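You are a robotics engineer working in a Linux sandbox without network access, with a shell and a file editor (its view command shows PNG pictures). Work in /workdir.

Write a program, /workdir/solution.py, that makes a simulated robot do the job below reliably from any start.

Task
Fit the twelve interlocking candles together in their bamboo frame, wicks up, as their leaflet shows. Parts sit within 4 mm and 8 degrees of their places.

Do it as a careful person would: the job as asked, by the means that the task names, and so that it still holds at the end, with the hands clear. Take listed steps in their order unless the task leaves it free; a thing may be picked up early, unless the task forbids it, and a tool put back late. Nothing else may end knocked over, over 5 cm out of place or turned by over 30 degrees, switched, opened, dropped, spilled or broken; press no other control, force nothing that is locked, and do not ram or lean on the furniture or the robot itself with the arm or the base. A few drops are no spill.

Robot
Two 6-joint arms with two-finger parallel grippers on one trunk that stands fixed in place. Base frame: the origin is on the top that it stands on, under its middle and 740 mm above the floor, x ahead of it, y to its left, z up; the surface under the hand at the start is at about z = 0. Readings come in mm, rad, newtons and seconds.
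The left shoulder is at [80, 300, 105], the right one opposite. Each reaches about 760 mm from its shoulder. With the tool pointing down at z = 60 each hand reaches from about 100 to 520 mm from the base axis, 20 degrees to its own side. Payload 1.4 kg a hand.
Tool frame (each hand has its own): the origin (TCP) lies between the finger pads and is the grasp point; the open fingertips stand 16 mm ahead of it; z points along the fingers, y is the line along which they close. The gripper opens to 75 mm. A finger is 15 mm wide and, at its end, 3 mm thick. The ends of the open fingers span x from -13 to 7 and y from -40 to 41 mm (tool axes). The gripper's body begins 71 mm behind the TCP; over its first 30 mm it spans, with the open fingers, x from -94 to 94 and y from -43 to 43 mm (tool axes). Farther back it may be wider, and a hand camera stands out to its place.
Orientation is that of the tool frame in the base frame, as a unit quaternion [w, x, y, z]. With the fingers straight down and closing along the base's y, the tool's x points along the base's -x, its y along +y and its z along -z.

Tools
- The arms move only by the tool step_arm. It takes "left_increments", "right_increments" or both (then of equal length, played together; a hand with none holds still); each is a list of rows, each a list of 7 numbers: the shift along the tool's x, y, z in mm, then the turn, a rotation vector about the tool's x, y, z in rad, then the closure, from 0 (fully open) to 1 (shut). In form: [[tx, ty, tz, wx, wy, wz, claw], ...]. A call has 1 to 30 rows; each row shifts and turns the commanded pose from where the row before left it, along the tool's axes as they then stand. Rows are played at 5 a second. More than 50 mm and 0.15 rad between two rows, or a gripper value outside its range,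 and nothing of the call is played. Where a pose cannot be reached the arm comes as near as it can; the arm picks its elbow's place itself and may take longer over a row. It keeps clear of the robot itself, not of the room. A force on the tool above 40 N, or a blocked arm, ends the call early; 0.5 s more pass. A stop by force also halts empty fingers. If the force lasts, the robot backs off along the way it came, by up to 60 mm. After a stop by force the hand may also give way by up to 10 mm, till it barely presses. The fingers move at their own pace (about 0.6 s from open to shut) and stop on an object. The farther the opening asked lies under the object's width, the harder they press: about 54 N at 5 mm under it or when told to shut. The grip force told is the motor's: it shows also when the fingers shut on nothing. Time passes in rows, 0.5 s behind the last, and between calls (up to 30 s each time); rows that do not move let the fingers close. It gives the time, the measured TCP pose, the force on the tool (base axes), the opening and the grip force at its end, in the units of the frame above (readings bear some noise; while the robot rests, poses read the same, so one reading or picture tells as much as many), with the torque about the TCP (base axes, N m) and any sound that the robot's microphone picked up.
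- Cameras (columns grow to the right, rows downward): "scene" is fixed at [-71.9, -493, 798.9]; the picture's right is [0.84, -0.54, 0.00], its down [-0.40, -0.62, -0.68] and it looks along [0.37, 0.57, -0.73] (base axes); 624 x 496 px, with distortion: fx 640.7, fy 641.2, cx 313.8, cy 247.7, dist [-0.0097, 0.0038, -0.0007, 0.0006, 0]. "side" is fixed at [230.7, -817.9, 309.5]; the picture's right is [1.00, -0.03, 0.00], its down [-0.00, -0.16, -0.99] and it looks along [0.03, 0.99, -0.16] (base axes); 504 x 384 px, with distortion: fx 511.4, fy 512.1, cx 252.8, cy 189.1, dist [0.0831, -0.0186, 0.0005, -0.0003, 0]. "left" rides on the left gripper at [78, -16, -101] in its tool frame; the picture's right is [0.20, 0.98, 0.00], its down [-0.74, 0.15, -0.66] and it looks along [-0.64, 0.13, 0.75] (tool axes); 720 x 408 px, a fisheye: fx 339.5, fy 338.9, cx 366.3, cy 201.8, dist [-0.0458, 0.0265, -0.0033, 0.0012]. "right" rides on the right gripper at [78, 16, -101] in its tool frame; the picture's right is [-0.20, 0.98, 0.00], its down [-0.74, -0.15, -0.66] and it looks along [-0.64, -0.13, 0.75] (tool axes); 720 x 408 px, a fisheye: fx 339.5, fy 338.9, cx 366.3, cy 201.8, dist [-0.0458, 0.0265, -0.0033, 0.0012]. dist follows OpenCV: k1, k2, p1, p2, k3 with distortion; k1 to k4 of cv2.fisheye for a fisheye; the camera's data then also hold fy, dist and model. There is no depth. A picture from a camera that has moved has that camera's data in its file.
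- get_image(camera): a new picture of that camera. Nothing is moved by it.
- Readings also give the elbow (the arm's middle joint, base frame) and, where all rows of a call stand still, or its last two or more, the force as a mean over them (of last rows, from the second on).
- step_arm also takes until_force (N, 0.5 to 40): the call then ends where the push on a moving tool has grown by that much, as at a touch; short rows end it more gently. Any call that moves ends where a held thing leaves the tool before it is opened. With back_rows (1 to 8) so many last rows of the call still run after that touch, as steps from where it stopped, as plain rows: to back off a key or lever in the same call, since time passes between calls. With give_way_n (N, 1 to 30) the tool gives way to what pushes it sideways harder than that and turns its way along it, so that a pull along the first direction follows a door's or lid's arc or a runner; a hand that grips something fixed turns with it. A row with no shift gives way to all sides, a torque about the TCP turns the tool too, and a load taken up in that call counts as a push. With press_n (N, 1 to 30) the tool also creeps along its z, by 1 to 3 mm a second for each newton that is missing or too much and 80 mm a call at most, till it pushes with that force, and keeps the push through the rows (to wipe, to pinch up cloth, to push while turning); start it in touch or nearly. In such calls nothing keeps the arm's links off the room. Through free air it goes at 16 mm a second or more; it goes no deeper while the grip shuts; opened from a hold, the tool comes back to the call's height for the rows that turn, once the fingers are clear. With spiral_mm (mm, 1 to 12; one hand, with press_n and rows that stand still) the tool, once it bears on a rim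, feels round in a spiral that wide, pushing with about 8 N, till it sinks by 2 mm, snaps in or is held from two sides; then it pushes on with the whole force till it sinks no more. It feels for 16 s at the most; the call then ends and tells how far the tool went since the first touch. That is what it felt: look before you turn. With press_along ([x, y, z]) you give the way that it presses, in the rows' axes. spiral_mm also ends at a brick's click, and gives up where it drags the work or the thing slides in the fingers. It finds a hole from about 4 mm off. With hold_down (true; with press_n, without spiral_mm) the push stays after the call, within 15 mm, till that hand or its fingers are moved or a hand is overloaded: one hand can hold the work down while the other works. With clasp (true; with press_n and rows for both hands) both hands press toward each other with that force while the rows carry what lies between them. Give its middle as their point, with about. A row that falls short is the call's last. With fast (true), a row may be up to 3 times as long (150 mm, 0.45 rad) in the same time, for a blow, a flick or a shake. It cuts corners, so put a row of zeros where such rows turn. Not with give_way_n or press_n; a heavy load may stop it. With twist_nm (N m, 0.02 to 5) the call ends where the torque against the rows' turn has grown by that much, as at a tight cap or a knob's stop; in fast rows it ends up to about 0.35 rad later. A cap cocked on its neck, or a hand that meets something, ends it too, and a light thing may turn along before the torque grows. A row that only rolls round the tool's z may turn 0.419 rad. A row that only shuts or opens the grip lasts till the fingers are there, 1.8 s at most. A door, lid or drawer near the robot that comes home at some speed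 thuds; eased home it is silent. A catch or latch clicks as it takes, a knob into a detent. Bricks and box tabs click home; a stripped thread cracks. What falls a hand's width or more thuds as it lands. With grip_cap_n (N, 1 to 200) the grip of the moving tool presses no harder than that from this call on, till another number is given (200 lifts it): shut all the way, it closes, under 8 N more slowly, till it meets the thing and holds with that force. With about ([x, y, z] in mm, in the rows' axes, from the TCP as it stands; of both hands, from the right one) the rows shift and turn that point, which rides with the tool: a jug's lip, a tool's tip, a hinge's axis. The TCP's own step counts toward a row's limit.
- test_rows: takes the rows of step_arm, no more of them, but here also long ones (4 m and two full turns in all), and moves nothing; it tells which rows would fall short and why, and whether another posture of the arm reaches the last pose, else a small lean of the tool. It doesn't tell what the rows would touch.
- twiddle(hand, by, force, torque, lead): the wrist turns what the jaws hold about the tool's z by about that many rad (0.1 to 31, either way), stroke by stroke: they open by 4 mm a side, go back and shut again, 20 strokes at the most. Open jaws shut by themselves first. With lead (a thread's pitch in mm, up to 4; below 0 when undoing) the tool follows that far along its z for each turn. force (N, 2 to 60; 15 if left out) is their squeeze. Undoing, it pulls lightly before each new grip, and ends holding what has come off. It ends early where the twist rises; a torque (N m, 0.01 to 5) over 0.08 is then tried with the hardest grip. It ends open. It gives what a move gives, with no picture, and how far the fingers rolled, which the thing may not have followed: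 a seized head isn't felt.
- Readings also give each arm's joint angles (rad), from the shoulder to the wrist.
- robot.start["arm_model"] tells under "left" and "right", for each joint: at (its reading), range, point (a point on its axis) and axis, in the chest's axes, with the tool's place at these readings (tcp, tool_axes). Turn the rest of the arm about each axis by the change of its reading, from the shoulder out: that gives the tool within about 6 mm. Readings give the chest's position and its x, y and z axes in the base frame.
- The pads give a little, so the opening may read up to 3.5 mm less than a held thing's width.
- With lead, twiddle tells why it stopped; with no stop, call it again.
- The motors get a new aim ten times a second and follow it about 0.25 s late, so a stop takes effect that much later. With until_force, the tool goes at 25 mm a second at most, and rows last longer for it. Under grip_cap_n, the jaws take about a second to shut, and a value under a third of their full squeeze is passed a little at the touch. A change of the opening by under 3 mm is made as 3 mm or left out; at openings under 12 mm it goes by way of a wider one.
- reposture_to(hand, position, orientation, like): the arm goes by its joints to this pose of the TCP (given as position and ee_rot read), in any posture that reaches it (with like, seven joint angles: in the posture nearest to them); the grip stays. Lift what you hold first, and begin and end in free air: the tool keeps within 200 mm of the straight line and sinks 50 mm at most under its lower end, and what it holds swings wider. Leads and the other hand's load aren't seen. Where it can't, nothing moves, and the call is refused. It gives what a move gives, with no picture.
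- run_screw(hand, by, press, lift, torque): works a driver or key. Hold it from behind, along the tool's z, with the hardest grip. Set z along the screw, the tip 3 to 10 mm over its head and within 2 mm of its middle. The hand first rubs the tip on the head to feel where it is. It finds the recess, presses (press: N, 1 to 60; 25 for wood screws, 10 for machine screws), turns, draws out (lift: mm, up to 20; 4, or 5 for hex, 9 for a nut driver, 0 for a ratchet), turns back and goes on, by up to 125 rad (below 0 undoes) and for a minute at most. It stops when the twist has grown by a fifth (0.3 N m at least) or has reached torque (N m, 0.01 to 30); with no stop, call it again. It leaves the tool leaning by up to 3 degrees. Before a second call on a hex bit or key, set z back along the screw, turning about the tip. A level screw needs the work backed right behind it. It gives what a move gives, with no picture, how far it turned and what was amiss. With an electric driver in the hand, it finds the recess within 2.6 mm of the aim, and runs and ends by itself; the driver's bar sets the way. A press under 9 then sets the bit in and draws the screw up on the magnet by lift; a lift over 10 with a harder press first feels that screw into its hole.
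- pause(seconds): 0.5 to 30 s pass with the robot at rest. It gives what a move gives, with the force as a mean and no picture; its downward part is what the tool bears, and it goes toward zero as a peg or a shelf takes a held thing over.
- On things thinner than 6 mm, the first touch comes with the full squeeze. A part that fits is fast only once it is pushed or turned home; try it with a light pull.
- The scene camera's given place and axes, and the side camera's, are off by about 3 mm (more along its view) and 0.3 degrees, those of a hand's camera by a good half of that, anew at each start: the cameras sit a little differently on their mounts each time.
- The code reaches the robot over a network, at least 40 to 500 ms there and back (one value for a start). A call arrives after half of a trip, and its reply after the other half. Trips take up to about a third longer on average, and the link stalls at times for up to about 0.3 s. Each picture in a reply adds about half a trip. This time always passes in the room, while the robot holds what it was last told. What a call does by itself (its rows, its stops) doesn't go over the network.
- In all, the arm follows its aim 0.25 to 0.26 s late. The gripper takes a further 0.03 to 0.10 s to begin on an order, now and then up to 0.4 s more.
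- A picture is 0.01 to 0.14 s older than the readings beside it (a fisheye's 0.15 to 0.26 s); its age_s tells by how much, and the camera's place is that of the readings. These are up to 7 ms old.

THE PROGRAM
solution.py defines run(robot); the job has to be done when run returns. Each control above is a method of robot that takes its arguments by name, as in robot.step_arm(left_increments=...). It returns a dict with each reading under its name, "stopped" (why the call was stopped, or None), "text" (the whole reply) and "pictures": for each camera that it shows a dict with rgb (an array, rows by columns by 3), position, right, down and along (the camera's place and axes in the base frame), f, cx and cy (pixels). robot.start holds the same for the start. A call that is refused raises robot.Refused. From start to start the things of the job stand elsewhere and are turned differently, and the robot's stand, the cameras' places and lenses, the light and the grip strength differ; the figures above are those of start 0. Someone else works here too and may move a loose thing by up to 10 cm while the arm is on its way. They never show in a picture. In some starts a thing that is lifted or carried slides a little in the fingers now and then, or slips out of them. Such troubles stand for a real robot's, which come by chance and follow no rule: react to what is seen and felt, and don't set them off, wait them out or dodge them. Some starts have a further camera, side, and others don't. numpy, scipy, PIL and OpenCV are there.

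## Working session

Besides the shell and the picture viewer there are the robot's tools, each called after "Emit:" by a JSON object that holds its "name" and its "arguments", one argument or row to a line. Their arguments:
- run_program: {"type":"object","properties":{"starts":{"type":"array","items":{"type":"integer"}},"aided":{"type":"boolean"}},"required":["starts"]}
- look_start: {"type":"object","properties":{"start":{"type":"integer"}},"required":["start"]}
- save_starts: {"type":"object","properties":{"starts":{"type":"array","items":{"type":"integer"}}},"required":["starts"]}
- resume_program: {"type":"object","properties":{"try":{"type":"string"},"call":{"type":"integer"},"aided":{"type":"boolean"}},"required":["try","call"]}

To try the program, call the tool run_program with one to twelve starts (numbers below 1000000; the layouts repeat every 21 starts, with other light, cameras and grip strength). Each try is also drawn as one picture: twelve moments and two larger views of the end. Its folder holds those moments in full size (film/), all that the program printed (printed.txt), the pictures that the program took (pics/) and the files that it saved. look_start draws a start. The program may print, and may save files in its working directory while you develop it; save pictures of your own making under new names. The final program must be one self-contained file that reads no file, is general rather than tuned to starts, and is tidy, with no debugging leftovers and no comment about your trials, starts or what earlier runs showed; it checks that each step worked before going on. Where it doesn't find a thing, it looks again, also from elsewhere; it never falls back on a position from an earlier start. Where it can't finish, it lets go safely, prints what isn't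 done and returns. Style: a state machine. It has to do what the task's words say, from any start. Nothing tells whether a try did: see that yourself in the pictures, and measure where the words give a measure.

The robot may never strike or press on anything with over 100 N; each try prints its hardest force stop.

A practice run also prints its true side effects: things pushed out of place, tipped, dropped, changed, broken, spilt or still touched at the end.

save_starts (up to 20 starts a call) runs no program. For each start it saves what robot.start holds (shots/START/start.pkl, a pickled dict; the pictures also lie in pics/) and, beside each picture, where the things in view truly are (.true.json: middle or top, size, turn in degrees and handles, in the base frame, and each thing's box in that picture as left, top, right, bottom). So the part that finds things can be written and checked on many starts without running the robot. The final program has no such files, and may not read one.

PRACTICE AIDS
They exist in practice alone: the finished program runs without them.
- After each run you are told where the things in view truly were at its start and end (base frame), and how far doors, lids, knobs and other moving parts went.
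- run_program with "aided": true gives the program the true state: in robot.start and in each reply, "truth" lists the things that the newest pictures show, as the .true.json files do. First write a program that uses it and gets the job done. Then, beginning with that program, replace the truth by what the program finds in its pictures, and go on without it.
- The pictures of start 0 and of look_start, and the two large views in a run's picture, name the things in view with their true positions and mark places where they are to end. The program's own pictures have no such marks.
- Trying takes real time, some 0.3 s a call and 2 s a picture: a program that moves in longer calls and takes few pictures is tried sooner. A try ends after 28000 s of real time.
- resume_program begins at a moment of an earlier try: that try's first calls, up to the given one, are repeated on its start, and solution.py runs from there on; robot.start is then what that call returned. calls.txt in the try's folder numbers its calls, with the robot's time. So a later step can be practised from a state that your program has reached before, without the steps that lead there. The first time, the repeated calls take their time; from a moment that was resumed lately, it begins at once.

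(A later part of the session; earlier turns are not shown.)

```bash
cd /workdir && cat src/e_find.py src/f_map.py
```

```text
# ---------------------------------------------------------------- finding parts in a picture

# Each part's colour against the table's, as View.tint tells it.
COLOURS = {
    "yellow": (-0.2, 0.27, -0.78), "white": (0.22, 0.08, 0.03), "grey": (-0.38, 0.01, 0.15), "purple": (-0.15, 0.28, 0.22),
    "teal": (-0.25, -0.44, 0.37), "pink": (0.0, 0.36, -0.02), "green": (-0.5, -0.07, -0.33), "orange": (-0.3, 0.53, -0.66),
    "blue": (-0.35, -0.16, 0.56), "brown": (-0.64, 0.32, -0.26), "red": (-0.55, 0.75, -0.32), "black": (-0.82, 0.08, 0.06),
    "frame": (-0.33, 0.31, -0.46),
}
SHADE = np.array([-1.0, 0.05, -0.2], np.float32)


def likeness(tint, name, shade=0.0):
    """How well these colours pass for the part's, 0 to 1. They may be darker by the shade, and glare pales them."""
    colour = np.array(COLOURS[name], np.float32)
    off, depth = tint - colour, np.linalg.norm(colour[1:])
    off = off - np.clip(-off[..., :1], 0.0, shade) * SHADE
    along = off[..., 1:] @ colour[1:] / depth
    across = (off[..., 1] * colour[2] - off[..., 2] * colour[1]) / depth
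    return np.exp(-0.5 * ((off[..., 0] / 0.33) ** 2 + (along / (0.03 + 0.26 * depth)) ** 2 + (across / (0.04 + 0.09 * depth)) ** 2))


def is_table(tint):
    return (np.abs(tint[..., 0] + 0.15) < 0.65) & (np.abs(tint[..., 1] + 0.015) < 0.06) & (np.abs(tint[..., 2] + 0.02) < 0.14)


def colour_match(view, body, others=()):
    """How well what shows of the body has its colour, 0 to 1; undecided if too little of it shows."""
    points = apply(body.pose, body.shape.swatches)
    keep = view.shows(view.project(points))
    for other in others:
        keep &= ~other.hides(view.eye, points)
    if keep.sum() < 5:
        return 0.11
    return float(np.percentile(likeness(sample(view.tint, view.project(points[keep])), body.name, 0.6), 65))


def shows_whole(view, body, others=()):
    """Whether enough of the body shows to tell it from others, and its turn: of a candle, the whole top."""
    points = apply(body.pose, body.shape.top)
    keep = view.shows(view.project(points))
    for other in others:
        keep &= ~other.hides(view.eye, points)
    return keep.mean() > (0.5 if body.name == "frame" else 0.94)


def search(view, body, yaws, radius, others=()):
    """The body turned by one of the yaws and shifted within the radius, so that its edges match the picture best."""
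    stride = 1.7 * np.linalg.norm(body.middle() - view.eye) / view.focal[0]
    span = np.arange(-round(radius / stride), round(radius / stride) + 1) * stride
    shifts = level_grid(span, span, 0.0).reshape(-1, 3)
    shifts = shifts[np.linalg.norm(shifts, axis=1) <= radius + stride / 2]
    rows, columns = view.usable.shape
    best, best_score = None, 0.0
    for yaw in yaws:
        trial = body.at(nudged(body.pose, (0, 0, 0, 0, 0, yaw)))
        points, tangents = visible_edges(view, trial, others)
        if len(points) < 30:
            continue
        thin = 1 + len(points) // 200
        world, pixels, normals, _ = image_edges(view, trial, points[::thin], tangents[::thin])
        slopes = view.project(world[:, None] + np.eye(3)) - pixels[:, None]
        moved = (pixels[:, None] + 0.5 + shifts @ slopes).astype(np.int32)
        direction = np.round(np.arctan2(normals[:, 1], normals[:, 0]) * 8 / math.pi).astype(np.int32) % 8
        cells = (direction[:, None] * rows + np.clip(moved[..., 1], 0, rows - 1)) * columns + np.clip(moved[..., 0], 0, columns - 1)
        scores = thin * view.response.ravel()[cells].sum(axis=0)
        if scores.max() > best_score:
            best, best_score = body.at(pose(shifts[scores.argmax()]) @ trial.pose), scores.max()
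    return best


def confirm(view, body, others=(), loose=1.0, least=0.1):
    """Fits the body alone, which changes its pose. Gives the share of its edges that were found, and their number."""
    fit = Fit(view, [body], block_diag(spread(4.0, 1.5 * DEG * loose, 5 * DEG, 4.0 * loose), FIXED), others=others, reaches=MIDDLING)
    return (fit.support[body.name] if colour_match(view, body, others) > least else 0.0), fit.count[body.name]


def track(view, body, others=(), loose=1.0):
    """The body as the view shows it near its expected pose, with its support. (None, 0) if it doesn't show there."""
    best, best_support = None, 0.0
    for radius in (0.0, 9.0 * min(loose, 2.0)):
        found = search(view, body, np.array([-5, 0, 5]) * DEG, radius, others) if radius else body.at(body.pose)
        if found:
            support, count = confirm(view, found, others, loose, 0.003)
            if support > max(best_support + 0.03, 0.7 - 0.15 * min(count / 150, 1)) and count >= 60:
                best, best_support = found, support
        if best_support > 0.8:
            break
    return best, best_support


def colour_spots(view, name, apart=True):
    """Places where the picture has a big enough patch of the part's colour, best first; if apart, with table round it."""
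    size, level = (21, FRAME_HEIGHT) if name == "frame" else (7, HEIGHT)
    tint, shown = view.from_above(level)
    like = likeness(tint, name) * shown
    share = cv2.blur(like, (size, size))
    merit = np.where(share > 0.22, 2 + share - cv2.blur(like, (3 * size, 3 * size)), 0.0)
    if apart:
        bare = cv2.blur(np.float32(is_table(tint) & shown), (3 * size + 2, 3 * size + 2))
        merit = np.where(bare > 0.18, merit + 0.5 * bare * (merit > 0), 0.0)
    spots = []
    while len(spots) < 3 and merit.max() > 0:
        i, j = np.unravel_index(merit.argmax(), merit.shape)
        spots.append(np.array([TABLE_XS[i], TABLE_YS[j], level]))
        merit[np.hypot(TABLE_XS[:, None] - TABLE_XS[i], TABLE_YS - TABLE_YS[j]) < 6 * size] = 0
    return spots


def best_turn(view, body, others=(), loose=1.0):
    """The best of the body's quarter turns on the spot, with its support. (None, 0) if none of them shows."""
    best, best_support = None, 0.0
    for angle in [0] if body.name == "frame" else [0, 90, 180, 270]:
        found = search(view, body, (angle + np.array([-4, 0, 4])) * DEG, 8.0 if body.name == "frame" else 3.0, others)
        if found:
            support, count = confirm(view, found, others, loose)
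            if support > best_support and count >= 100:
                best, best_support = found, support
    return best, best_support


def detect(view, body, spot, others=(), loose=1.0):
    """The body standing upright near the spot, turned in any way, with its support."""
    yaws, radius = (np.arange(0, 180, 4), 55.0) if body.name == "frame" else (np.arange(0, 360, 7.5), 18.0)
    rough = search(view, body.at(flat_pose(*spot[:2], 0.0)), yaws * DEG, radius, others)
    return best_turn(view, rough, others, loose) if rough else (None, 0.0)


def grain_side(view, frame):
    """Above zero if the dark streak in the frame's floor lies on the side of its +y, below zero if on the other."""
    floor = apply(frame.pose, level_grid(np.arange(-55, 56), (-26, -17, -9, 9, 17, 26), FRAME_FLOOR))
    pixels = view.project(floor)
    tint = sample(view.tint, pixels)
    rows = (view.shows(pixels) & (likeness(tint, "frame") > 0.1)).all(axis=1)
    return float((tint[rows, :, 0] @ (-1, 2, -1, 1, -2, 1)).sum() / np.linalg.norm(frame.middle() - view.eye))


def find_held(view, candle, tool, hold):
    """The pose in the tool's axes of the candle between the fingers, near where it was held before, or None."""
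    axes = block_diag(tool[:3, :3], tool[:3, :3])
    for slide, swing, reaches in ((1.2, 0.7, MIDDLING), (4.0, 6.0, WIDE)):
        found = candle.at(tool @ between_pads(hold))
        covariance = axes @ np.diag([slide, 0.3, slide, 0.25 * DEG, swing * DEG, 0.25 * DEG]) ** 2 @ axes.T
        if Fit(view, [found], block_diag(covariance, FIXED), reaches=reaches).support[candle.name] > 0.5:
            return inverse(tool) @ found.pose
    return None


def between_pads(hold):
    """The nearest pose, in the tool's axes, that a candle can have when the pads press on two of its sides."""
    across = np.abs(hold[1, :3]).argmax()
    axes = hold[:3, :3].copy()
    axes[1, :] = axes[:, across] = 0.0
    axes[1, across] = np.sign(hold[1, across])
    result = pose(hold[:3, 3], axes)
    result[1, 3] -= apply(result, (0, 0, HEIGHT / 2))[1]
    return result


# ---------------------------------------------------------------- the map of the parts

PLANAR = [0, 1, 5]


def fit_floor(view, body):
    """The error that is left in a fitted pose however many edges it has, since edges are never seen quite true."""
    way = body.middle() - view.eye
    pixel, size = np.linalg.norm(way) / view.focal[0], body.shape.box[1, 1] - body.shape.box[0, 1]
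    depth = 0.3 * pixel / size * way
    return block_diag(np.outer(depth, depth) + (0.2 * pixel) ** 2 * np.eye(3), (0.3 * pixel / size) ** 2 * np.eye(3))


class Map:
    """Where the parts stand and what the arms' readings miss, in one Kalman filter."""

    def __init__(self, arms):
        self.arms = arms
        self.frame = Body("frame", FrameShape())
        self.candles = {name: Body(name, CandleShape(sides)) for name, sides in CANDLES.items()}
        self.bodies = [*self.candles.values(), self.frame]
        self.placed = []
        size = len(Arm.ERROR_SPREAD)
        self.rows = {arm: np.arange(size) + i * size for i, arm in enumerate(arms)}
        self.rows.update({body: np.arange(3) + len(arms) * size + 3 * i for i, body in enumerate(self.bodies)})
        self.covariance = np.diag(np.r_[np.tile(Arm.ERROR_SPREAD, len(arms)), np.ones(3 * len(self.bodies))] ** 2)

    def known(self):
        return [body for body in self.bodies if body.pose is not None]

    def others(self, body):
        return [other for other in self.known() if other is not body]

    def inside(self):
        return [self.candles[name] for name in self.placed]

    def put(self, body, where, shift=60.0, yaw=20 * DEG):
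        """Starts the body's estimate afresh."""
        body.pose, rows = where, self.rows[body]
        self.covariance[rows, :] = self.covariance[:, rows] = 0.0
        self.covariance[rows, rows] = np.array([shift, shift, yaw]) ** 2

    def attach(self, candle, where, shift, yaw):
        """Starts the estimate of a candle in the frame afresh: apart from these errors, it is as sure as the frame's."""
        self.put(candle, where, shift, yaw)
        x, y = where[:2, 3] - self.frame.pose[:2, 3]
        link = np.eye(len(self.covariance))
        link[np.ix_(self.rows[candle], self.rows[self.frame])] = [(1, 0, -y), (0, 1, x), (0, 0, 1)]
        self.covariance = link @ self.covariance @ link.T

    def loosen(self, bodies, shift, yaw):
        """Allows for these bodies having moved as one."""
        effect = np.zeros((len(self.covariance), 3))
        for body in bodies:
            x, y = body.pose[:2, 3] - bodies[0].pose[:2, 3]
            effect[self.rows[body]] = np.array([(1, 0, -y), (0, 1, x), (0, 0, 1)]) * (shift, shift, yaw)
        self.covariance += effect @ effect.T

    def doubt(self, arm, measured):
        """How unsure the height and the tilt of the arm's camera are: about 1 once the arm is well known."""
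        slopes = arm.error_slopes(measured + arm.errors[:6])
        variance = np.diag(slopes @ self.covariance[np.ix_(self.rows[arm], self.rows[arm])] @ slopes.T)
        return float(np.clip(math.sqrt(max(variance[2] / 16, variance[3:5].max() / (1.5 * DEG) ** 2)), 1.0, 4.0))

    def absorb(self, arm, measured, view, carried=()):
        """Finds the parts in a picture that the arm took at these joint readings, and learns from them.

        What it carries is given in the tool's axes. Gives the names of the parts that were seen.
        Afterwards the view holds its camera's fitted pose."""
        view.pose = arm.tool(measured + arm.errors[:6]) @ arm.lens
        loose, seen = self.doubt(arm, measured), {}
        in_hand = [body.name for body in carried]
        for group in (self.candles.values(), [self.frame]):
            hiding = [body.at(view.pose @ inverse(arm.lens) @ body.pose) for body in carried]
            for body in group:
                if body.name not in in_hand:
                    others = [seen.get(other, other) for other in self.others(body)] + hiding
                    found = self.locate(view, body, others, loose)
                    if found:
                        seen[body] = found
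            if seen:
                self.notice_moves(view, seen, loose)
                fit, slopes = self.fit(arm, measured, view, seen, hiding)
        if seen:
            self.update(fit, slopes)
            arm.play = arm.linkage.solve(inverse(arm.foot()) @ view.pose @ inverse(arm.lens)) - measured - arm.errors[:6]
        return [body.name for body in seen]

    def locate(self, view, body, others, loose):
        """The body as the view shows it: near its place on the map, or else wherever its colour is."""
        if body.pose is not None and np.linalg.norm(body.middle() - view.eye) < 480:
            found, support = track(view, body, others, loose)
            if found and (body.name in self.placed or body is self.frame or not shows_whole(view, found, others)
                          or np.linalg.norm(body.middle() - view.eye) > 0.8 * body.told_from):
                return found
            if found:
                found, support = max((found, support), best_turn(view, found, others, loose), key=lambda option: option[1])
                if not self.has_rival(view, found, support + 0.03, others, loose):
                    return self.adopt(view, body, found, loose)
                body.pose = None
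        for spot in colour_spots(view, body.name) if body.name not in self.placed else ():
            clear = [other for other in others if np.linalg.norm(other.middle()[:2] - spot[:2]) > 25 or other.name == "frame"]
            found, support = detect(view, body, spot, clear, loose)
            if (support > (0.66 if body is self.frame else 0.72) and shows_whole(view, found, clear)
                    and not self.has_rival(view, found, support, clear, loose)):
                return self.adopt(view, body, found, loose)
        return None

    def has_rival(self, view, found, support, others, loose):
        """Whether another candle explains better what was found."""
        merit = support + 0.1 * colour_match(view, found)
        for rival in self.candles.values() if found.name != "frame" else ():
            match = colour_match(view, rival.at(found.pose))
            if rival.name != found.name and match > 0.1:
                if best_turn(view, rival.at(found.pose), others, loose)[1] + 0.1 * match > merit:
                    return True
        return False

    def adopt(self, view, body, found, loose):
        """Takes a body that was found afresh onto the map, unless it is there already."""
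        middle = view.on_level(view.project(found.middle()), body.shape.box[1, 2] / 2)[0]
        where = flat_pose(*middle[:2], yaw_of(found.pose))
        body.told_from = np.linalg.norm(middle - view.eye)
        if body.pose is not None:
            if body is self.frame and abs(wrap(yaw_of(where) - yaw_of(body.pose))) > math.pi / 2:
                where, found.pose = where @ turn("z", math.pi), found.pose @ turn("z", math.pi)
            step = difference(where, body.pose)
            if np.linalg.norm(step[:3]) < 12 * loose ** 2 and np.linalg.norm(step[3:]) < 8 * DEG:
                return found
        self.put(body, where)
        for candle in self.inside() if body is self.frame else ():
            self.attach(candle, self.seat(candle), 1.5, 2 * DEG)
        return found

    def notice_moves(self, view, seen, loose):
        """Allows for the bodies that stand off their places on the map, more than the others do, having been moved."""
        steps = {body: view.on_level(view.project(found.middle()), body.middle()[2])[0] - body.middle() for body, found in seen.items()}
        common, allowed = (np.median(list(steps.values()), axis=0), 2.0) if len(seen) > 2 else (0.0, 5.0)
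        for body, step in steps.items():
            limit = loose * (allowed + 0.01 * np.linalg.norm(body.middle() - view.eye))
            if np.linalg.norm(step - common) > limit or abs(wrap(yaw_of(seen[body].pose) - yaw_of(body.pose))) > 5 * DEG * loose:
                self.loosen([body] + (self.inside() if body is self.frame else []), 10.0, 8 * DEG)

    def fit(self, arm, measured, view, seen, hiding):
        """Fits the camera and the seen bodies together, starting from their single fits."""
        angles = measured + arm.errors[:6]
        slopes = np.zeros((6 * len(seen) + 6, len(self.covariance)))
        for i, body in enumerate(seen):
            slopes[6 * i + np.array(PLANAR), self.rows[body]] = 1.0
        slopes[-6:, self.rows[arm]] = arm.error_slopes(angles)
        play = slopes[-6:, self.rows[arm][:6]] * Arm.PLAY_SPREAD
        covariance = slopes @ self.covariance @ slopes.T + block_diag(
            *(fit_floor(view, found) for found in seen.values()), play @ play.T + spread(0.4, 0.05 * DEG))
        priors = [body.pose for body in seen] + [arm.tool(angles) @ arm.lens]
        hiding = hiding + [body for body in self.known() if body not in seen]
        return Fit(view, list(seen.values()), covariance, priors, hiding), slopes

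    def update(self, fit, slopes):
        reach = self.covariance @ slopes.T
        step = reach @ fit.pull
        self.covariance -= reach @ fit.stiffness @ reach.T
        self.covariance = (self.covariance + self.covariance.T) / 2
        for arm in self.arms:
            arm.errors = arm.errors + step[self.rows[arm]]
            self.covariance[self.rows[arm], self.rows[arm]] += (0.02 * Arm.ERROR_SPREAD) ** 2
        for body in self.known():
            x, y, yaw = step[self.rows[body]]
            body.pose = nudged(body.pose, (x, y, 0, 0, 0, yaw))

    def allow_for_jostling(self):
        """Allows for the frame, and each candle in it, having been shifted a little."""
        if self.frame.pose is not None:
            self.loosen([self.frame] + self.inside(), 1.0, 0.5 * DEG)
        for candle in self.inside():
            self.loosen([candle], 0.7, 1.0 * DEG)

    def seat(self, candle, inward=0.0):
        """The candle's place in the frame, moved by so much away from any wall beside it."""
        place = slot(candle.name)
        beside_wall = np.abs(place[:2, 3]) + PITCH > FRAME_INNER
        return self.frame.pose @ pose(np.r_[-inward * np.sign(place[:2, 3]) * beside_wall, 0.0]) @ place

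    def entry(self, candle):
        """The pose, close to the candle's place, in which it passes between its neighbours with the most room."""
        place = self.seat(candle)
        near = [other for other in self.inside() if np.linalg.norm(self.seat(other)[:3, 3] - place[:3, 3]) < 1.6 * PITCH]
        if not near:
            return self.seat(candle, 1.0)
        place[:2, 3] += np.mean([(other.pose - self.seat(other))[:2, 3] for other in near], axis=0)
        shifts = level_grid(*[np.arange(-2.1, 2.2, 0.15)] * 2, 0.0).reshape(-1, 3)
        options = []
        for yaw in np.arange(-3, 3.1, 0.5) * DEG:
            rim = apply(place @ turn("z", yaw), np.c_[candle.shape.outline, np.full(len(candle.shape.outline), 8.0)])
            room = np.min([other.distance(rim + shifts[:, None]).min(axis=1) for other in near], axis=0)
            merit = np.minimum(room, 1.1) - 0.1 * (shifts ** 2).sum(axis=1) - 0.1 * (HALF * yaw) ** 2
            options.append((merit.max(), pose(shifts[merit.argmax()]) @ place @ turn("z", yaw)))
        return max(options, key=lambda option: option[0])[1]

    def sighting(self, view, candle):
        """The pose in which the view shows the candle in or over its place in the frame, or None."""
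        best, best_support, others = None, 0.5, self.others(candle)
        for height in (0, 4, 8, 12):
            start = raised(self.seat(candle), height)
            found = search(view, candle.at(start), np.array([-2, 0, 2]) * DEG, 3.0, others)
            if found:
                fit = Fit(view, [found], block_diag(spread(1.5, 2 * DEG, rise=3.0), FIXED), [start, view.pose], others, MIDDLING)
                if fit.support[candle.name] > best_support and fit.count[candle.name] >= 60 and colour_match(view, found, others) > 0.003:
                    best, best_support = found.pose, fit.support[candle.name] + 0.03
        return best
```

```bash
cd /workdir && cat src/g_room.py src/h_plan.py
```

```text
# ---------------------------------------------------------------- what else is on and round the table

LEAFLET_LEAN, LEAFLET_HEIGHT, KIT_HEIGHT = 31 * DEG, 290.0, 125.0
LEVELS = np.arange(0.0, 420, 6)


class Room:
    """Keeps the arms off whatever is not bare table: the wall at the left, the leaflets that lean back at the far
    side, the other kit at the right, and the robot's own posts."""

    def __init__(self, views, bodies, arms):
        cells = level_grid(TABLE_XS, TABLE_YS, 0.0)
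        x, y = cells[..., 0], cells[..., 1]
        bare = np.zeros(x.shape, bool)
        for view in views:
            tint, shown = view.from_above(0.0)
            bare |= ndimage.binary_opening(is_table(tint) & shown, np.ones((3, 3)))
        labels, _ = ndimage.label(bare)
        bare = labels == np.bincount(labels[bare]).argmax()
        self.wall = self.find_wall(bare)
        beyond = y > np.polyval(self.wall, x)
        for body in bodies:
            bare |= body.distance(cells + (0, 0, 5)) < 10
        posts = np.zeros(x.shape)
        for centre, radius, height in [((0, 0), 52, 55), ((0, 0), 38, 420), *((arm.foot_place(), 46, 80) for arm in arms)]:
            posts = np.maximum(posts, height * (np.hypot(x - centre[0], y - centre[1]) < radius))
        plates = (x < 110) & (np.abs(y) > 185) | (np.hypot(x, y) < 75) | (x < 0)
        taken = ndimage.binary_opening(~bare & ~beyond & ~plates, np.ones((7, 7)))
        behind = np.cumsum(taken & (x > 480), axis=0) * CELL
        leaflets = np.minimum(behind / math.tan(LEAFLET_LEAN), LEAFLET_HEIGHT) * taken
        boards = np.zeros(x.shape, np.uint8)
        for outline in cv2.findContours(np.uint8(taken & (y < -70) & (x < 490)), cv2.RETR_EXTERNAL, cv2.CHAIN_APPROX_SIMPLE)[0]:
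            cv2.fillConvexPoly(boards, cv2.convexHull(outline), 1)
        kit = np.where(ndimage.binary_erosion(boards, iterations=2), KIT_HEIGHT, 25.0 * boards)
        self.heights = np.max([posts, leaflets, kit, 25.0 * taken, 3.0 * plates, 1000.0 * beyond], axis=0)
        solid = self.heights[..., None] > np.maximum(LEVELS, 5)
        self.field = (ndimage.distance_transform_edt(~solid, (CELL, CELL, LEVELS[1])) - CELL / 2).astype(np.float32)
        self.field[solid] = -ndimage.distance_transform_cdt(solid)[solid] * CELL

    @staticmethod
    def find_wall(bare):
        """The line y(x) along which the bare table ends at the left."""
        rows = np.flatnonzero((TABLE_XS > 120) & (TABLE_XS < 600) & bare.any(axis=1))
        xs, ys = TABLE_XS[rows], np.array([TABLE_YS[bare[row]].max() for row in rows]) + CELL / 2
        lines = [np.polyfit(xs[[a, b]], ys[[a, b]], 1) for a, b in itertools.combinations(range(0, len(xs), 8), 2)]
        on_line = max((np.abs(np.polyval(line, xs) - ys) < 4 for line in lines), key=np.sum)
        return np.polyfit(xs[on_line], ys[on_line], 1)

    def distance(self, points):
        place = (points - (TABLE_XS[0], TABLE_YS[0], 0.0)) / (CELL, CELL, LEVELS[1])
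        return ndimage.map_coordinates(self.field, place.T, order=1, mode="nearest")


# ---------------------------------------------------------------- grips and ways

GRIP_DEPTH, GRIP_WIDTH, RELEASE_OPENING, APPROACH_OPENING = 12.0, 2 * HALF, 41.0, 50.0
PICK_RISE, SLOT_RISE, ARRIVAL_RISE = GRIP_DEPTH + 16.0, HEIGHT + 5.0, HEIGHT + 13.0
TILTS, STEEP_TILTS, LEANS = (0, 8, -8, 16, -16, 24, 32), (-24, -32, 40, 48), (8, -8, 16, -16, 24, -24)
PARKED = {"left": np.array([0.0, -0.4, 1.95, 1.45, 1.57, 0.0]), "right": np.array([0.15, -0.4, 1.85, 1.45, 1.57, 0.0])}

# A way to take a candle: from which of its four sides, tilted about the line of closing, leaning across it (degrees).
Pinch = collections.namedtuple("Pinch", "quarter tilt lean")
PLAIN = [Pinch(*key) for key in itertools.product(range(4), TILTS, [0])]
AWKWARD = [Pinch(*key) for key in itertools.product(range(4), TILTS + STEEP_TILTS, (0, *LEANS))]

# What to do with a candle. The grip is the tool's pose in its axes. Without a spot on the table, it goes into the frame.
Plan = collections.namedtuple("Plan", "candle arm pinch grip spot")


@functools.lru_cache(maxsize=None)
def grip_of(candle, pinch):
    """The tool's pose, in the candle's axes, that pinches it by two flat cheeks, just behind any knob on them."""
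    turned, tilt, lean = turn("z", pinch.quarter * math.pi / 2), pinch.tilt * DEG, pinch.lean * DEG
    knobs = [centre @ turned[:2, :2] for centre in candle.shape.knobs]
    setback = max([2.0] + [KNOB_RADIUS + 2.3 - x for x, y in knobs if abs(y) > HALF])
    corner = (-setback - GRIP_DEPTH * math.tan(max(tilt, 0)), 0, 6 - GRIP_DEPTH + 11.7 * math.sin(max(-tilt, 0)))
    pivot = pose((0, 0, HEIGHT - 6 - 7 * abs(math.sin(lean)))) @ turn("x", lean)
    return turned @ pivot @ pose(corner) @ turn("x", math.pi) @ turn("y", -tilt) @ pose((-FINGER_FRONT, 0, -FINGER_TIP))


def ball_gap(first, second):
    return (np.linalg.norm(first[:, None, :3] - second[:, :3], axis=2) - first[:, 3:] - second[:, 3]).min()


class Planner:
    """Chooses arm, grip and way so that the arm keeps clear of everything."""

    def __init__(self, world, room):
        self.world, self.room = world, room
        self.failed = set()
        self.idle = {}
        self.refresh()

    def refresh(self, present=False):
        """Notes where the arms stand in each other's way: parked, or where they are now."""
        for arm, other in itertools.permutations(self.world.arms):
            self.idle[arm] = other.balls(other.angles() if present else PARKED[other.side], FULL_OPENING)[:40]

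    def slack(self, arm, angles, opening, bodies, load=None):
        """By how many mm the arm, with its load (points in the tool's axes), is clearer than it has to be."""
        balls = arm.balls(angles, opening)
        if load is not None:
            balls = np.vstack([balls, np.c_[apply(arm.tool(angles), load), np.zeros(len(load))]])
        hand = balls[16:]
        gaps = [(self.room.distance(balls[3:, :3]) - balls[3:, 3]).min() - 7, (hand[:, 2] - hand[:, 3]).min() - 2,
                ball_gap(hand, balls[:6]) - 8, ball_gap(balls[:40], self.idle[arm]) - 25]
        low = hand[hand[:, 2] - hand[:, 3] < 110]
        for body in bodies if len(low) else ():
            if np.abs(low[:, :2] - body.pose[:2, 3]).max(axis=1).min() < body.shape.radius + 45:
                gaps.append((body.distance(low[:, :3]) - low[:, 3]).min() - 2)
        return min(gaps)

    def station(self, arm, tool, rises, opening, bodies):
        """How good it is for the tool to go straight down through these heights over a pose; below 0 if it can't."""
        postures = []
        for rise in rises:
            postures.append(arm.solve(raised(tool, rise), 0.06))
            if postures[-1] is None:
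                return -math.inf
        least = math.inf
        for angles in postures:
            least = min(least, self.slack(arm, angles, opening, bodies))
            if least < 0:
                return least
        return min(least, 12.0) + 25 * min(min(map(arm.slack, postures)) - 0.06, 0.1)

    def pick_merit(self, arm, tool, bodies):
        return self.station(arm, tool, (0.0, PICK_RISE), APPROACH_OPENING, bodies)

    def insertion_merit(self, arm, tool, bodies):
        return self.station(arm, tool, (SLOT_RISE, GRIP_DEPTH + 14.0), GRIP_WIDTH + 8, bodies)

    def release_rise(self, arm, tool, bodies):
        """How far over its seat a candle has to be let go, for the fingers to stay over its neighbours."""
        tips = apply(tool, np.vstack([hand_balls(arm.side, opening)[:, :3] for opening in (GRIP_WIDTH - 2, RELEASE_OPENING + 2)]))
        tips = tips[tips[:, 2] < 80]
        near = [body for body in bodies if body.distance(tips).min() < 25]
        return next((rise for rise in np.arange(0.5, 25, 0.5)
                     if all(body.distance(tips + rise * UP).min() > 1.2 for body in near)), 25.0)

    def drawback(self, candle, arm, pinch):
        """What speaks against a pinch: its slant, and that it or one like it has failed."""
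        failures = [key for key in self.failed if key[:2] == (candle, arm) and key[2].quarter == pinch.quarter]
        return 0.2 * abs(pinch.tilt) + 0.35 * abs(pinch.lean) + 4 * len(failures) + 50 * ((candle, arm, pinch) in failures)

    def picks(self, candle, pinches, ignored=None):
        """The merit of each way in which the candle can be taken from where it stands."""
        bodies = [body for body in self.world.others(candle) if body is not ignored]
        merits = {(arm, pinch): self.pick_merit(arm, candle.pose @ grip_of(candle, pinch), bodies)
                  for arm, pinch in itertools.product(self.world.arms, pinches)}
        return {key: merit - self.drawback(candle, *key) for key, merit in merits.items() if merit >= 0}

    def insertions(self, candle):
        """The merit of each way in which the candle can be brought into its place in the frame."""
        bodies, result = self.world.others(candle), {}
        for arm, pinch in itertools.product(self.world.arms, PLAIN):
            tool = self.world.seat(candle) @ grip_of(candle, pinch)
            merit = self.insertion_merit(arm, tool, bodies)
            if merit >= 0:
                result[arm, pinch] = merit - 0.3 * self.release_rise(arm, tool, bodies) - 0.5 * self.drawback(candle, arm, pinch)
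        return result

    def choose(self, candle, active):
        """The plan that takes the candle into the frame; else to a better spot; else that clears the way to it."""
        self.refresh()
        insertions, picks = self.insertions(candle), self.picks(candle, PLAIN)
        direct = {key: merit + insertions[key] + (key[0] is active) for key, merit in picks.items() if key in insertions}
        if direct and max(direct.values()) > -20:
            arm, pinch = max(direct, key=direct.get)
            return Plan(candle, arm, pinch, grip_of(candle, pinch), None)
        if not insertions:
            return None
        plan = self.detour(candle, self.picks(candle, AWKWARD), candle.middle())
        loose = [other for other in self.world.others(candle) if other.name in CANDLES and other.name not in self.world.placed]
        for other in sorted(loose, key=lambda other: np.linalg.norm(other.middle() - candle.middle()))[:3]:
            if plan is None and self.picks(candle, AWKWARD, ignored=other):
                plan = self.detour(other, self.picks(other, AWKWARD), other.middle(), away_from=candle.middle())
        return plan

    def reach_in(self, candle, plan):
        """A plan with which the hand gets at the candle in the frame: this one, if it does."""
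        if plan and plan.candle is candle and plan.spot is None:
            return plan
        self.refresh()
        insertions = self.insertions(candle)
        arm, pinch = max(insertions, key=insertions.get, default=(None, None))
        return arm and Plan(candle, arm, pinch, grip_of(candle, pinch), None)

    def put_aside(self, plan, hold, start):
        """The plan that sets the candle in hand down: upright if the arm can, else as it was taken."""
        self.refresh()
        upright = self.detour(plan.candle, {(plan.arm, plan.pinch._replace(lean=0)): 0.0}, start, grip=inverse(hold))
        return upright or self.detour(plan.candle, {(plan.arm, plan.pinch): 0.0}, start)

    def free_spots(self, candle, start, away_from):
        """Roomy spots on the table, those on the way from the start to the frame first."""
        spots = level_grid(np.arange(150, 460, 20), np.arange(-140, 400, 20), HEIGHT / 2).reshape(-1, 3)
        room = np.min([self.room.distance(spots) - 15] + [body.distance(spots) for body in self.world.others(candle)], axis=0)
        way = sum(np.linalg.norm(spots - end, axis=1) for end in [start] + [body.middle() for body in self.world.known()[-1:]])
        merit = np.where(room > 38, np.minimum(room, 65) - 0.08 * way, -math.inf)
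        if away_from is not None:
            merit[np.linalg.norm(spots - away_from, axis=1) < 140] = -math.inf
        while merit.max() > -math.inf:
            spot = spots[merit.argmax()]
            merit[np.linalg.norm(spots - spot, axis=1) < 50] = -math.inf
            yield spot

    def detour(self, candle, picks, start, away_from=None, grip=None):
        """The plan that sets the candle down on a spot from which it can be taken again in a better way."""
        bodies, options = self.world.others(candle), []
        insertions = {} if self.world.frame.pose is None else self.insertions(candle)
        firsts, seconds = (sorted(merits, key=merits.get, reverse=True)[:8] for merits in (picks, insertions))
        grips = {key: grip_of(candle, key[1]) if grip is None else grip for key in firsts}
        for spot in self.free_spots(candle, start, away_from) if firsts else ():
            for yaw in np.arange(0, 360, 20) * DEG:
                goal = flat_pose(*spot[:2], yaw)
                downs = {key: self.pick_merit(key[0], goal @ grips[key], bodies) for key in firsts}
                merits = {key: picks[key] + 0.5 * down for key, down in downs.items() if down >= 2}
                if merits:
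                    agains = {key: self.pick_merit(key[0], goal @ grip_of(candle, key[1]), bodies) for key in seconds}
                    onward = max([again + insertions[key] for key, again in agains.items() if again >= 3], default=-50.0)
                    best = max(merits, key=merits.get)
                    options.append((merits[best] + onward, onward, Plan(candle, *best, grips[best], goal)))
            if sum(onward > 0 or not seconds for _, onward, _ in options) >= 8:
                break
        return max(options, key=lambda option: option[0])[2] if options else None

    def lookouts(self, point, active):
        """Arms and joint angles from which a hand's camera looks down on the point, from different sides."""
        self.refresh()
        for twist, arm in itertools.product((0, 90, -90, 45, -45), sorted(self.world.arms, key=lambda arm: arm is not active)):
            way = point[:2] - arm.foot_place()
            turned = flat_pose(*point[:2], math.atan2(way[1], way[0]) + twist * DEG, point[2])
            for tilt, lean in itertools.product((0, 15, 30), (0, 15, -15)):
                angles = arm.solve(turned @ turn("z", -twist * DEG) @ turn("y", -tilt * DEG) @ turn("x", lean * DEG)
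                                   @ turn("z", twist * DEG) @ TOOL_DOWN @ pose((25, 0, -95)))
                if angles is not None and self.slack(arm, angles, FULL_OPENING, self.world.known()) > 5:
                    yield arm, angles
                    break

    def route(self, arm, goal, opening, load=None):
        """True joint angles that lead to the goal, closely spaced where the way is tight; None if no way is found."""
        self.refresh(present=True)
        bodies = self.world.known()
        return Route(arm, goal, lambda angles: self.slack(arm, angles, opening, bodies, load)).find()


class Route:
    """The search for a way between two postures that keeps the more clear the farther it is from them."""

    def __init__(self, arm, goal, slack):
        self.arm, self.slack, self.ends = arm, slack, (arm.angles(), goal)
        self.floors = [min(slack(angles) - 1.5, 0.0) for angles in self.ends]
        self.end_marks = [self.marks(angles) for angles in self.ends]

    def marks(self, angles):
        return apply(self.arm.tool(angles), [(0, 0, FINGER_TIP), (90, 0, -110), (-90, 0, -70), (-44, 0, -190)])

    def leg(self, start, end):
        """The postures after the start on a straight line to the end, or None if that line isn't clear."""
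        travel = np.linalg.norm(self.marks(start) - self.marks(end), axis=1).max() + 20 * np.abs(end - start).max() + 1e-6
        postures, share, slack = [], 0.0, self.slack(start)
        while share < 1:
            share = min(1.0, share + np.clip(1.5 * slack, 8.0, 45.0) / travel)
            postures.append(start + share * (end - start))
            marks, slack = self.marks(postures[-1]), self.slack(postures[-1])
            if slack < min(10.0, *(floor + 0.15 * np.linalg.norm(marks - end_marks, axis=1).min()
                                   for floor, end_marks in zip(self.floors, self.end_marks))):
                return None
        return postures

    def through(self, corners):
        postures = []
        for start, end in zip(corners, corners[1:]):
            leg = self.leg(start, end)
            if leg is None:
                return None
            postures += leg
        return postures

    def find(self):
        start, goal = self.ends
        for height in (75, 100, 125, 150, 180):
            tops = [self.arm.solve_leaning(raised(tool, max(height - tool[2, 3], 0.0))) for tool in map(self.arm.tool, self.ends)]
            postures = all(top is not None for top in tops) and self.through([start, *tops, goal])
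            if postures:
                return postures
        corners = self.explore()
        return corners and self.through(self.shortened(corners))

    def explore(self):
        """Grows a random tree of clear legs from each end until the two meet. Gives the corners of that way."""
        random, limits = np.random.default_rng(0), self.arm.linkage.limits + self.arm.errors[:6, None]
        trees = [[[end]] for end in self.ends]
        for attempt in range(1500):
            own, other = trees[attempt % 2], trees[1 - attempt % 2]
            aim = self.ends[attempt % 2] + random.normal(0, random.uniform(0.05, 0.7), 6)
            branch = min(own, key=lambda branch: np.linalg.norm(branch[-1] - aim))
            step = np.clip(aim, limits[:, 0] + 0.04, limits[:, 1] - 0.04) - branch[-1]
            tip = branch[-1] + step * min(1.0, 0.4 / (np.linalg.norm(step) + 1e-9))
            if self.leg(branch[-1], tip):
                own.append(branch + [tip])
                nearest = min(other, key=lambda branch: np.linalg.norm(branch[-1] - tip))
                corners = (own[-1] + nearest[::-1])[::1 - 2 * (attempt % 2)]
                if self.leg(tip, nearest[-1]) and self.through(corners):
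                    return corners
        return None

    def shortened(self, corners):
        result, index = corners[:1], 0
        while index < len(corners) - 1:
            index = next(far for far in range(len(corners) - 1, index, -1) if self.leg(corners[index], corners[far]))
            result.append(corners[index])
        return result
```

```bash
cd /workdir && cat src/i_job.py
```

```text
# ---------------------------------------------------------------- the job

# Joint readings from which the hand cameras see the whole table.
SURVEY = {
    "left": [(0.85, 0.55, 1.1, 1.45, 2.2, -1.6), (0.75, -0.15, 2.15, 1.45, 2.3, -1.8), (0.3, 0.05, 1.75, 1.45, 2.2, -1.65),
             (0.25, 0.05, 1.8, 1.45, 2.05, -1.0), (-0.1, 0.15, 1.7, 1.45, 0.85, 1.25), (0.85, 0.3, 1.5, 1.45, 0.8, 0.75)],
    "right": [(0.6, 0.35, 1.3, 1.45, 1.0, 1.0), (0.25, 0.05, 1.6, 1.45, 1.1, 1.2), (0.2, -0.15, 1.9, 1.45, 0.95, 1.7),
              (-0.15, 0.1, 1.4, 1.45, 1.15, 1.75)],
}
SEARCH_POINTS = level_grid((150, 300, 450), (-120, 40, 200, 360), HEIGHT / 2).reshape(-1, 3)
ENTRY_HEIGHTS = HEIGHT + np.r_[np.arange(2.5, -3, -0.7), -4, -5.5, -7]
WALL_HEIGHT = FRAME_HEIGHT - FRAME_FLOOR


def misfit(first, second):
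    """How far apart two poses of a candle put the corners of its foot, seen from above."""
    corners = [(x, y, 0.0) for x in (-HALF, HALF) for y in (-HALF, HALF)]
    return np.linalg.norm((apply(first, corners) - apply(second, corners))[:, :2], axis=1).max()


def steps(start, end, size):
    """Even steps of at most this size that lead from the start to the end."""
    return np.linspace(start, end, 2 + int(abs(end - start) / size))[1:]


def is_seated(where):
    return where[2, 3] < FRAME_FLOOR + 2.2 and tilt_of(where) < 4 * DEG


class GiveUp(Exception):
    """The job can't be finished."""


class Job:
    """The state machine: each state is a method that returns the next state.

    hold is the pose of the plan's candle in the tool's axes, while the hand has it."""

    def __init__(self, robot):
        self.robot = robot
        self.arms = [Arm(robot, side) for side in PARKED]
        self.world = Map(self.arms)
        self.planner = self.plan = self.candle = self.hold = self.failure = None
        self.table_views, self.footprints, self.last_seen = [], {}, {}
        self.tries = collections.Counter()

    def run(self):
        state = self.survey
        while state:
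            try:
                state = state()
            except Stopped as stop:
                print(f"A move ended early: {stop}")
                state = self.recover
            except GiveUp as reason:
                self.failure = self.failure or str(reason)
                state = self.abandon

    # ------------------------------------------------------------ helpers

    def count(self, what, limit):
        """Counts a try at something for the present candle, and gives up beyond the limit."""
        self.tries[what, self.candle] += 1
        if self.tries[what, self.candle] > limit:
            raise GiveUp(f"too many tries to {what} the {self.candle.name} candle")
        return self.tries[what, self.candle]

    def picture(self, arm):
        reply = self.robot.get_image(camera=arm.side)
        return arm.view_of(reply["pictures"][arm.side])

    def look(self, in_slot=False):
        """Takes a picture with the working hand and learns from it. Gives the view and the names of what was seen.

        With in_slot, the present candle is taken to be about its place in the frame, and is left for the caller."""
        arm, view = self.arm, self.picture(self.arm)
        tool, held = view.pose @ inverse(arm.lens), []
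        if self.hold is not None:
            hold = find_held(view, self.candle, tool, self.hold)
            if hold is not None:
                self.hold, held = hold, [self.candle.name]
        aside = inverse(tool) @ self.world.seat(self.candle) if in_slot else self.hold
        return view, held + self.world.absorb(arm, arm.measured, view, [] if aside is None else [self.candle.at(aside)])

    def go(self, angles, opening):
        """Takes the working arm to these joint angles by a clear way."""
        load = None if self.hold is None else apply(self.hold, self.candle.shape.points[::8])
        way = self.planner.route(self.arm, angles, opening, load)
        if way is None:
            raise Stopped("no clear way")
        self.arm.settle(way, opening if self.hold is None else None)

    def hover(self, tool, height):
        """Brings the tool from close by to rest at this height over a pose."""
        self.arm.settle([self.arm.reach(raised(tool, height))])

    def rise(self, by):
        self.arm.glide(self.arm.tool(), steps(0, by, 8))

    def use(self, arm):
        """Makes this arm the working one, and parks the other."""
        if arm is not self.arm and np.abs(self.arm.angles() - PARKED[self.arm.side]).max() > 0.15:
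            self.go(PARKED[self.arm.side], APPROACH_OPENING)
        self.arm = arm

    def look_round(self, point, count, in_slot=False):
        """Looks at the point from up to so many sides. Yields each view."""
        for arm, angles in itertools.islice(self.planner.lookouts(point, self.arm), count):
            self.use(arm)
            self.go(angles, FULL_OPENING)
            yield self.look(in_slot)[0]

    def map_room(self):
        """Maps what is in the way, anew whenever a part was found for the first time."""
        new = {body: body.at(body.pose) for body in self.world.known() if body not in self.footprints}
        if new or self.planner is None:
            self.footprints.update(new)
            self.planner = Planner(self.world, Room(self.table_views, self.footprints.values(), self.arms))

    def lose(self, body, near):
        self.last_seen[body], body.pose, body.told_from = np.r_[near[:2], HEIGHT / 2], None, math.inf

    def note_failure(self):
        if self.plan:
            self.planner.failed.add(self.plan[:3])

    def pinch(self, tool, height):
        """Goes down from this height to the pose and shuts the fingers. Tells whether they hold the candle."""
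        arm, opening = self.arm, self.arm.width
        if arm.glide(tool, steps(height, 0, 6)) < 5:
            arm.set_opening(0)
            if -4 < arm.width - GRIP_WIDTH < 2 + 0.3 * abs(self.plan.pinch.lean):
                self.hold, self.candle.pose = between_pads(inverse(arm.tool()) @ self.candle.pose), None
                return True
            arm.set_opening(opening)
        arm.glide(tool, steps(0, height, 8))
        return False

    def entry_tool(self):
        return self.world.entry(self.candle) @ inverse(self.hold)

    def judge(self, where):
        """The state that follows when the present candle is seen at this pose in or over its place."""
        if is_seated(where):
            self.world.attach(self.candle, flat_pose(*where[:2, 3], yaw_of(where), FRAME_FLOOR), 0.4, 0.5 * DEG)
            self.world.placed.append(self.candle.name)
            return self.choose
        self.count("seat", 8)
        self.candle.pose, self.plan = where, self.planner.reach_in(self.candle, self.plan)
        if self.plan is None:
            raise GiveUp(f"no hand reaches the {self.candle.name} candle in the frame")
        self.use(self.plan.arm)
        return self.press if where[2, 3] < FRAME_FLOOR + 8 else self.regrip

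    # ------------------------------------------------------------ states

    def survey(self):
        """Looks over the whole table, and maps the parts and what else is in the way."""
        for arm in self.arms:
            arm.calibrate(self.robot.start["pictures"][arm.side])
        shots = []
        for arm in self.arms[::-1]:
            with contextlib.suppress(Stopped):
                arm.move([PARKED[arm.side]], opening=0)
        for arm in self.arms:
            for angles in [*SURVEY[arm.side], PARKED[arm.side]]:
                with contextlib.suppress(Stopped):
                    arm.settle([np.array(angles)])
                    if angles is not PARKED[arm.side]:
                        shots.append((arm, arm.measured, self.picture(arm)))
        for _ in range(2):
            self.world.covariance *= 2
            for shot in shots:
                self.world.absorb(*shot)
        self.table_views, frame = [view for _, _, view in shots], self.world.frame
        if frame.pose is not None and sum(grain_side(view, frame) for view in self.table_views) < 0:
            frame.pose = frame.pose @ turn("z", math.pi)
        return self.choose

    def choose(self):
        """Takes up the leaflet's next candle, and plans the hand and the grip for it."""
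        self.map_room()
        name = next((name for name in ORDER if name not in self.world.placed), None)
        if self.failure or name is None:
            return self.finish if self.failure else self.inspect
        self.candle, self.plan = self.world.candles[name], None
        self.count("take", 16)
        if self.candle.pose is None or self.world.frame.pose is None:
            return self.search
        plan = self.planner.choose(self.candle, self.arm)
        if plan is None:
            raise GiveUp(f"no way to take the {name} candle")
        self.use(plan.arm)
        self.candle, self.plan = plan.candle, plan
        return self.approach

    def search(self):
        """Looks for the frame or the candle: round where it was last seen, then all over the table."""
        body = self.candle if self.world.frame.pose is not None else self.world.frame
        self.count("find", 8)
        near = self.last_seen.get(body, SEARCH_POINTS.mean(axis=0))
        points = sorted(SEARCH_POINTS, key=lambda point: np.linalg.norm(point - near))
        for point, count in [(near, 3)] + [(point, 2) for point in points]:
            for view in self.look_round(point, count):
                where = self.world.sighting(view, body) if body is self.candle and body.pose is None else None
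                if where is not None:
                    return self.judge(where)
                if body.pose is not None:
                    return self.choose
        raise GiveUp(f"the {body.name} part is not to be found")

    def approach(self):
        """Brings the open hand over the candle, and makes sure that the candle is there and free."""
        arm, candle, grip = self.arm, self.candle, self.plan.grip
        self.go(arm.reach(raised(candle.pose @ grip, PICK_RISE)), APPROACH_OPENING)
        for _ in range(3):
            if candle.name not in self.look()[1]:
                self.note_failure()
                self.lose(candle, (arm.tool() @ inverse(grip))[:3, 3])
                return self.choose
            off = misfit(arm.tool() @ inverse(grip), raised(candle.pose, PICK_RISE))
            if off > 15 or self.planner.pick_merit(arm, candle.pose @ grip, self.world.others(candle)) < -2.5:
                break
            self.hover(candle.pose @ grip, PICK_RISE)
            if off < 5:
                return self.grip
        return self.choose

    def grip(self):
        """Pinches the candle and lifts it."""
        tool = self.candle.pose @ self.plan.grip
        if not self.pinch(tool, PICK_RISE):
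            if self.count("pinch", 12) % 2 == 0:
                self.note_failure()
            return self.choose
        self.arm.glide(tool, steps(0, PICK_RISE, 8))
        return self.carry

    def carry(self):
        """Takes the candle to over its place in the frame, or to over the spot on the table."""
        if self.plan.spot is None:
            self.go(self.arm.reach(raised(self.entry_tool(), ARRIVAL_RISE)), GRIP_WIDTH)
            return self.align
        self.go(self.arm.reach(raised(self.plan.spot @ self.plan.grip, PICK_RISE)), GRIP_WIDTH)
        return self.set_down

    def align(self):
        """Holds the candle exactly over its place, by what the hand's camera shows of both."""
        arm, candle = self.arm, self.candle
        for attempt in range(5):
            seen = self.look()[1]
            if not {"frame", *self.world.placed} & set(seen):
                self.lose(self.world.frame, self.world.frame.middle())
                return self.put_aside
            tool = self.entry_tool()
            if candle.name not in seen or self.planner.insertion_merit(arm, tool, self.world.known()) < -2.5:
                self.note_failure()
                return self.put_aside
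            off = misfit(arm.tool() @ self.hold, tool @ self.hold)
            if off > 15:
                self.count("follow the frame with", 6)
                return self.carry
            self.hover(tool, SLOT_RISE)
            if off < 2.5 and attempt:
                break
        if misfit(arm.tool() @ self.hold, tool @ self.hold) > 0.8:
            self.hover(tool, SLOT_RISE)
        return self.insert

    def insert(self):
        """Lowers the candle between its neighbours, then clear of the frame's wall as far as the fingers can follow."""
        arm, candle = self.arm, self.candle
        if arm.glide(self.entry_tool(), ENTRY_HEIGHTS) > 4:
            return self.back_out
        height = ENTRY_HEIGHTS[-1]
        for inward in np.array([1.0, 2.0, 2.8]) + 0.5 * min(self.tries["seat", candle], 3):
            tool = self.world.seat(candle, inward) @ inverse(self.hold)
            last = self.planner.release_rise(arm, tool, self.world.known())
            past_wall = max(last, WALL_HEIGHT - 5)
            if arm.glide(tool, steps(height, past_wall, 2.5)) < 3:
                if last < past_wall:
                    arm.glide(tool, steps(past_wall, last, 3))
                return self.release
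            height = past_wall + 9
            arm.glide(tool, [height])
        return self.back_out

    def back_out(self):
        """Lifts a candle that doesn't go down, to aim it afresh; if that doesn't help, to take it in another way."""
        tool = self.arm.tool()
        height = (tool @ self.hold)[2, 3] - FRAME_FLOOR
        self.arm.glide(tool, steps(0, ARRIVAL_RISE - height, 5))
        self.world.allow_for_jostling()
        if self.count("insert", 12) % 3 == 0:
            self.note_failure()
            return self.put_aside
        self.hover(tool, ARRIVAL_RISE - height)
        return self.align

    def release(self):
        """Lets the candle go in the frame, and rises to where the camera shows it."""
        arm, tool = self.arm, self.world.seat(self.candle) @ inverse(self.hold)
        self.hold = None
        arm.set_opening(RELEASE_OPENING)
        self.rise(tool[2, 3] + SLOT_RISE - arm.tool()[2, 3])
        self.world.allow_for_jostling()
        arm.settle([arm.reach(raised(tool, SLOT_RISE))], APPROACH_OPENING + 10)
        return self.check

    def check(self):
        """Makes sure that the candle has gone all the way down in its place."""
        middle = self.world.seat(self.candle)[:3, 3] + HEIGHT * UP
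        self.lose(self.candle, middle)
        for view in itertools.chain([self.look(in_slot=True)[0]], self.look_round(middle, 2, in_slot=True)):
            where = self.world.sighting(view, self.candle)
            if where is not None:
                return self.judge(where)
        return self.choose

    def press(self):
        """Pushes a candle that stands a little high down, with a fingertip on each side of its wick."""
        arm, candle = self.arm, self.candle
        tool = candle.pose @ self.plan.grip
        tool[:3, 3] += np.r_[candle.middle()[:2], FRAME_FLOOR + HEIGHT] - apply(tool, (1, 0, FINGER_TIP))
        self.go(arm.reach(raised(tool, PICK_RISE)), 12.0)
        arm.glide(tool, np.r_[steps(PICK_RISE, 10, 6), steps(10, -4, 1.5), -4])
        arm.glide(tool, steps(0, PICK_RISE, 8))
        self.world.allow_for_jostling()
        arm.settle([arm.reach(raised(tool, PICK_RISE))], APPROACH_OPENING + 10)
        return self.check

    def regrip(self):
        """Takes hold again of a candle that has stayed up in its place."""
        arm, where = self.arm, self.candle.pose
        tool = flat_pose(*self.candle.middle()[:2], yaw_of(where), FRAME_FLOOR) @ self.plan.grip
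        tool = raised(tool, max(where[2, 3] - FRAME_FLOOR, self.planner.release_rise(arm, tool, self.world.others(self.candle))))
        self.go(arm.reach(raised(tool, PICK_RISE)), APPROACH_OPENING)
        return self.back_out if self.pinch(tool, PICK_RISE) else self.check

    def put_aside(self):
        """Plans to stand the candle in hand on the table."""
        plan = self.planner.put_aside(self.plan, self.hold, self.arm.tool()[:3, 3])
        if plan is None:
            raise GiveUp(f"no room to set the {self.candle.name} candle down")
        self.count("put aside", 8)
        self.plan = plan
        return self.carry

    def set_down(self):
        """Stands the candle on a free spot, to take it again in a better way."""
        arm, candle, spot = self.arm, self.candle, self.plan.spot
        self.look()
        tool = spot @ self.plan.grip
        lowest = apply(tool @ self.hold, candle.shape.points)[:, 2].min()
        if (tilt_of(tool @ self.hold) > (abs(self.plan.pinch.lean) + 10) * DEG
                or self.planner.slack(arm, arm.reach(tool), APPROACH_OPENING, self.world.known(), apply(self.hold, candle.shape.top)) < -2.5):
            return self.put_aside
        if arm.glide(tool, np.r_[steps(PICK_RISE, 4 - lowest, 6), 2 - lowest, -lowest, -1 - lowest]) > 8:
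            arm.glide(tool, steps(10, PICK_RISE + 20, 8))
            return self.put_aside
        where = arm.tool() @ self.hold
        self.hold = None
        self.world.put(candle, flat_pose(*apply(where, HEIGHT / 2 * UP)[:2], yaw_of(where)), 5.0, 4 * DEG)
        arm.set_opening(APPROACH_OPENING)
        arm.glide(tool, steps(0, PICK_RISE, 8))
        return self.choose

    def recover(self):
        """After a move that ended early: feels whether the candle is still in the hand, gets clear and goes on."""
        arm = self.arm
        self.tries["stop"] += 1
        if self.tries["stop"] > 40:
            return self.report
        arm.play_rows([arm.command] * 3)
        if self.hold is not None and arm.width < GRIP_WIDTH / 2:
            self.lose(self.candle, arm.tool()[:3, 3])
            self.hold = None
        else:
            self.note_failure()
        with contextlib.suppress(Stopped):
            self.rise(max(0.0, 90 - arm.tool()[2, 3]))
        self.world.allow_for_jostling()
        return self.choose if self.hold is None else self.put_aside

    def inspect(self):
        """Looks over the finished puzzle, and takes up again any candle that isn't seen to be seated."""
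        doubted = dict.fromkeys(self.world.inside())
        for view in self.look_round(self.world.frame.middle() + 20 * UP, 5):
            for candle, before in list(doubted.items()):
                where = self.world.sighting(view, candle)
                doubted[candle] = before if where is None else where
                if where is not None and is_seated(where):
                    del doubted[candle]
            if not doubted:
                return self.finish
        self.candle, where = next(iter(doubted.items()))
        self.count("inspect", 3)
        self.world.placed.remove(self.candle.name)
        self.lose(self.candle, self.candle.middle())
        self.plan = None
        return self.choose if where is None else self.judge(where)

    def abandon(self):
        """Gets rid of a candle that is still in the hand: on a free spot, or else on whatever is under it."""
        self.tries["abandon"] += 1
        if self.hold is not None and self.tries["abandon"] == 1:
            return self.put_aside
        if self.hold is not None:
            tool = self.arm.tool()
            for depth in np.arange(8, tool[2, 3], 8):
                if self.arm.glide(tool, [4 - depth, -depth]) > 4:
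                    break
            self.hold = None
            self.arm.set_opening(APPROACH_OPENING)
            self.rise(PICK_RISE)
        return self.finish

    def finish(self):
        """Takes the hand away from the work."""
        self.plan = None
        self.go(PARKED[self.arm.side], APPROACH_OPENING)
        return self.report

    def report(self):
        missing = [name for name in ORDER if name not in self.world.placed]
        if missing:
            print(f"Not done ({self.failure or 'too many moves ended early'}). Not in the frame: {', '.join(missing)}.")
        else:
            print("All twelve candles stand in the frame.")
        return None


def run(robot):
    Job(robot).run()
```

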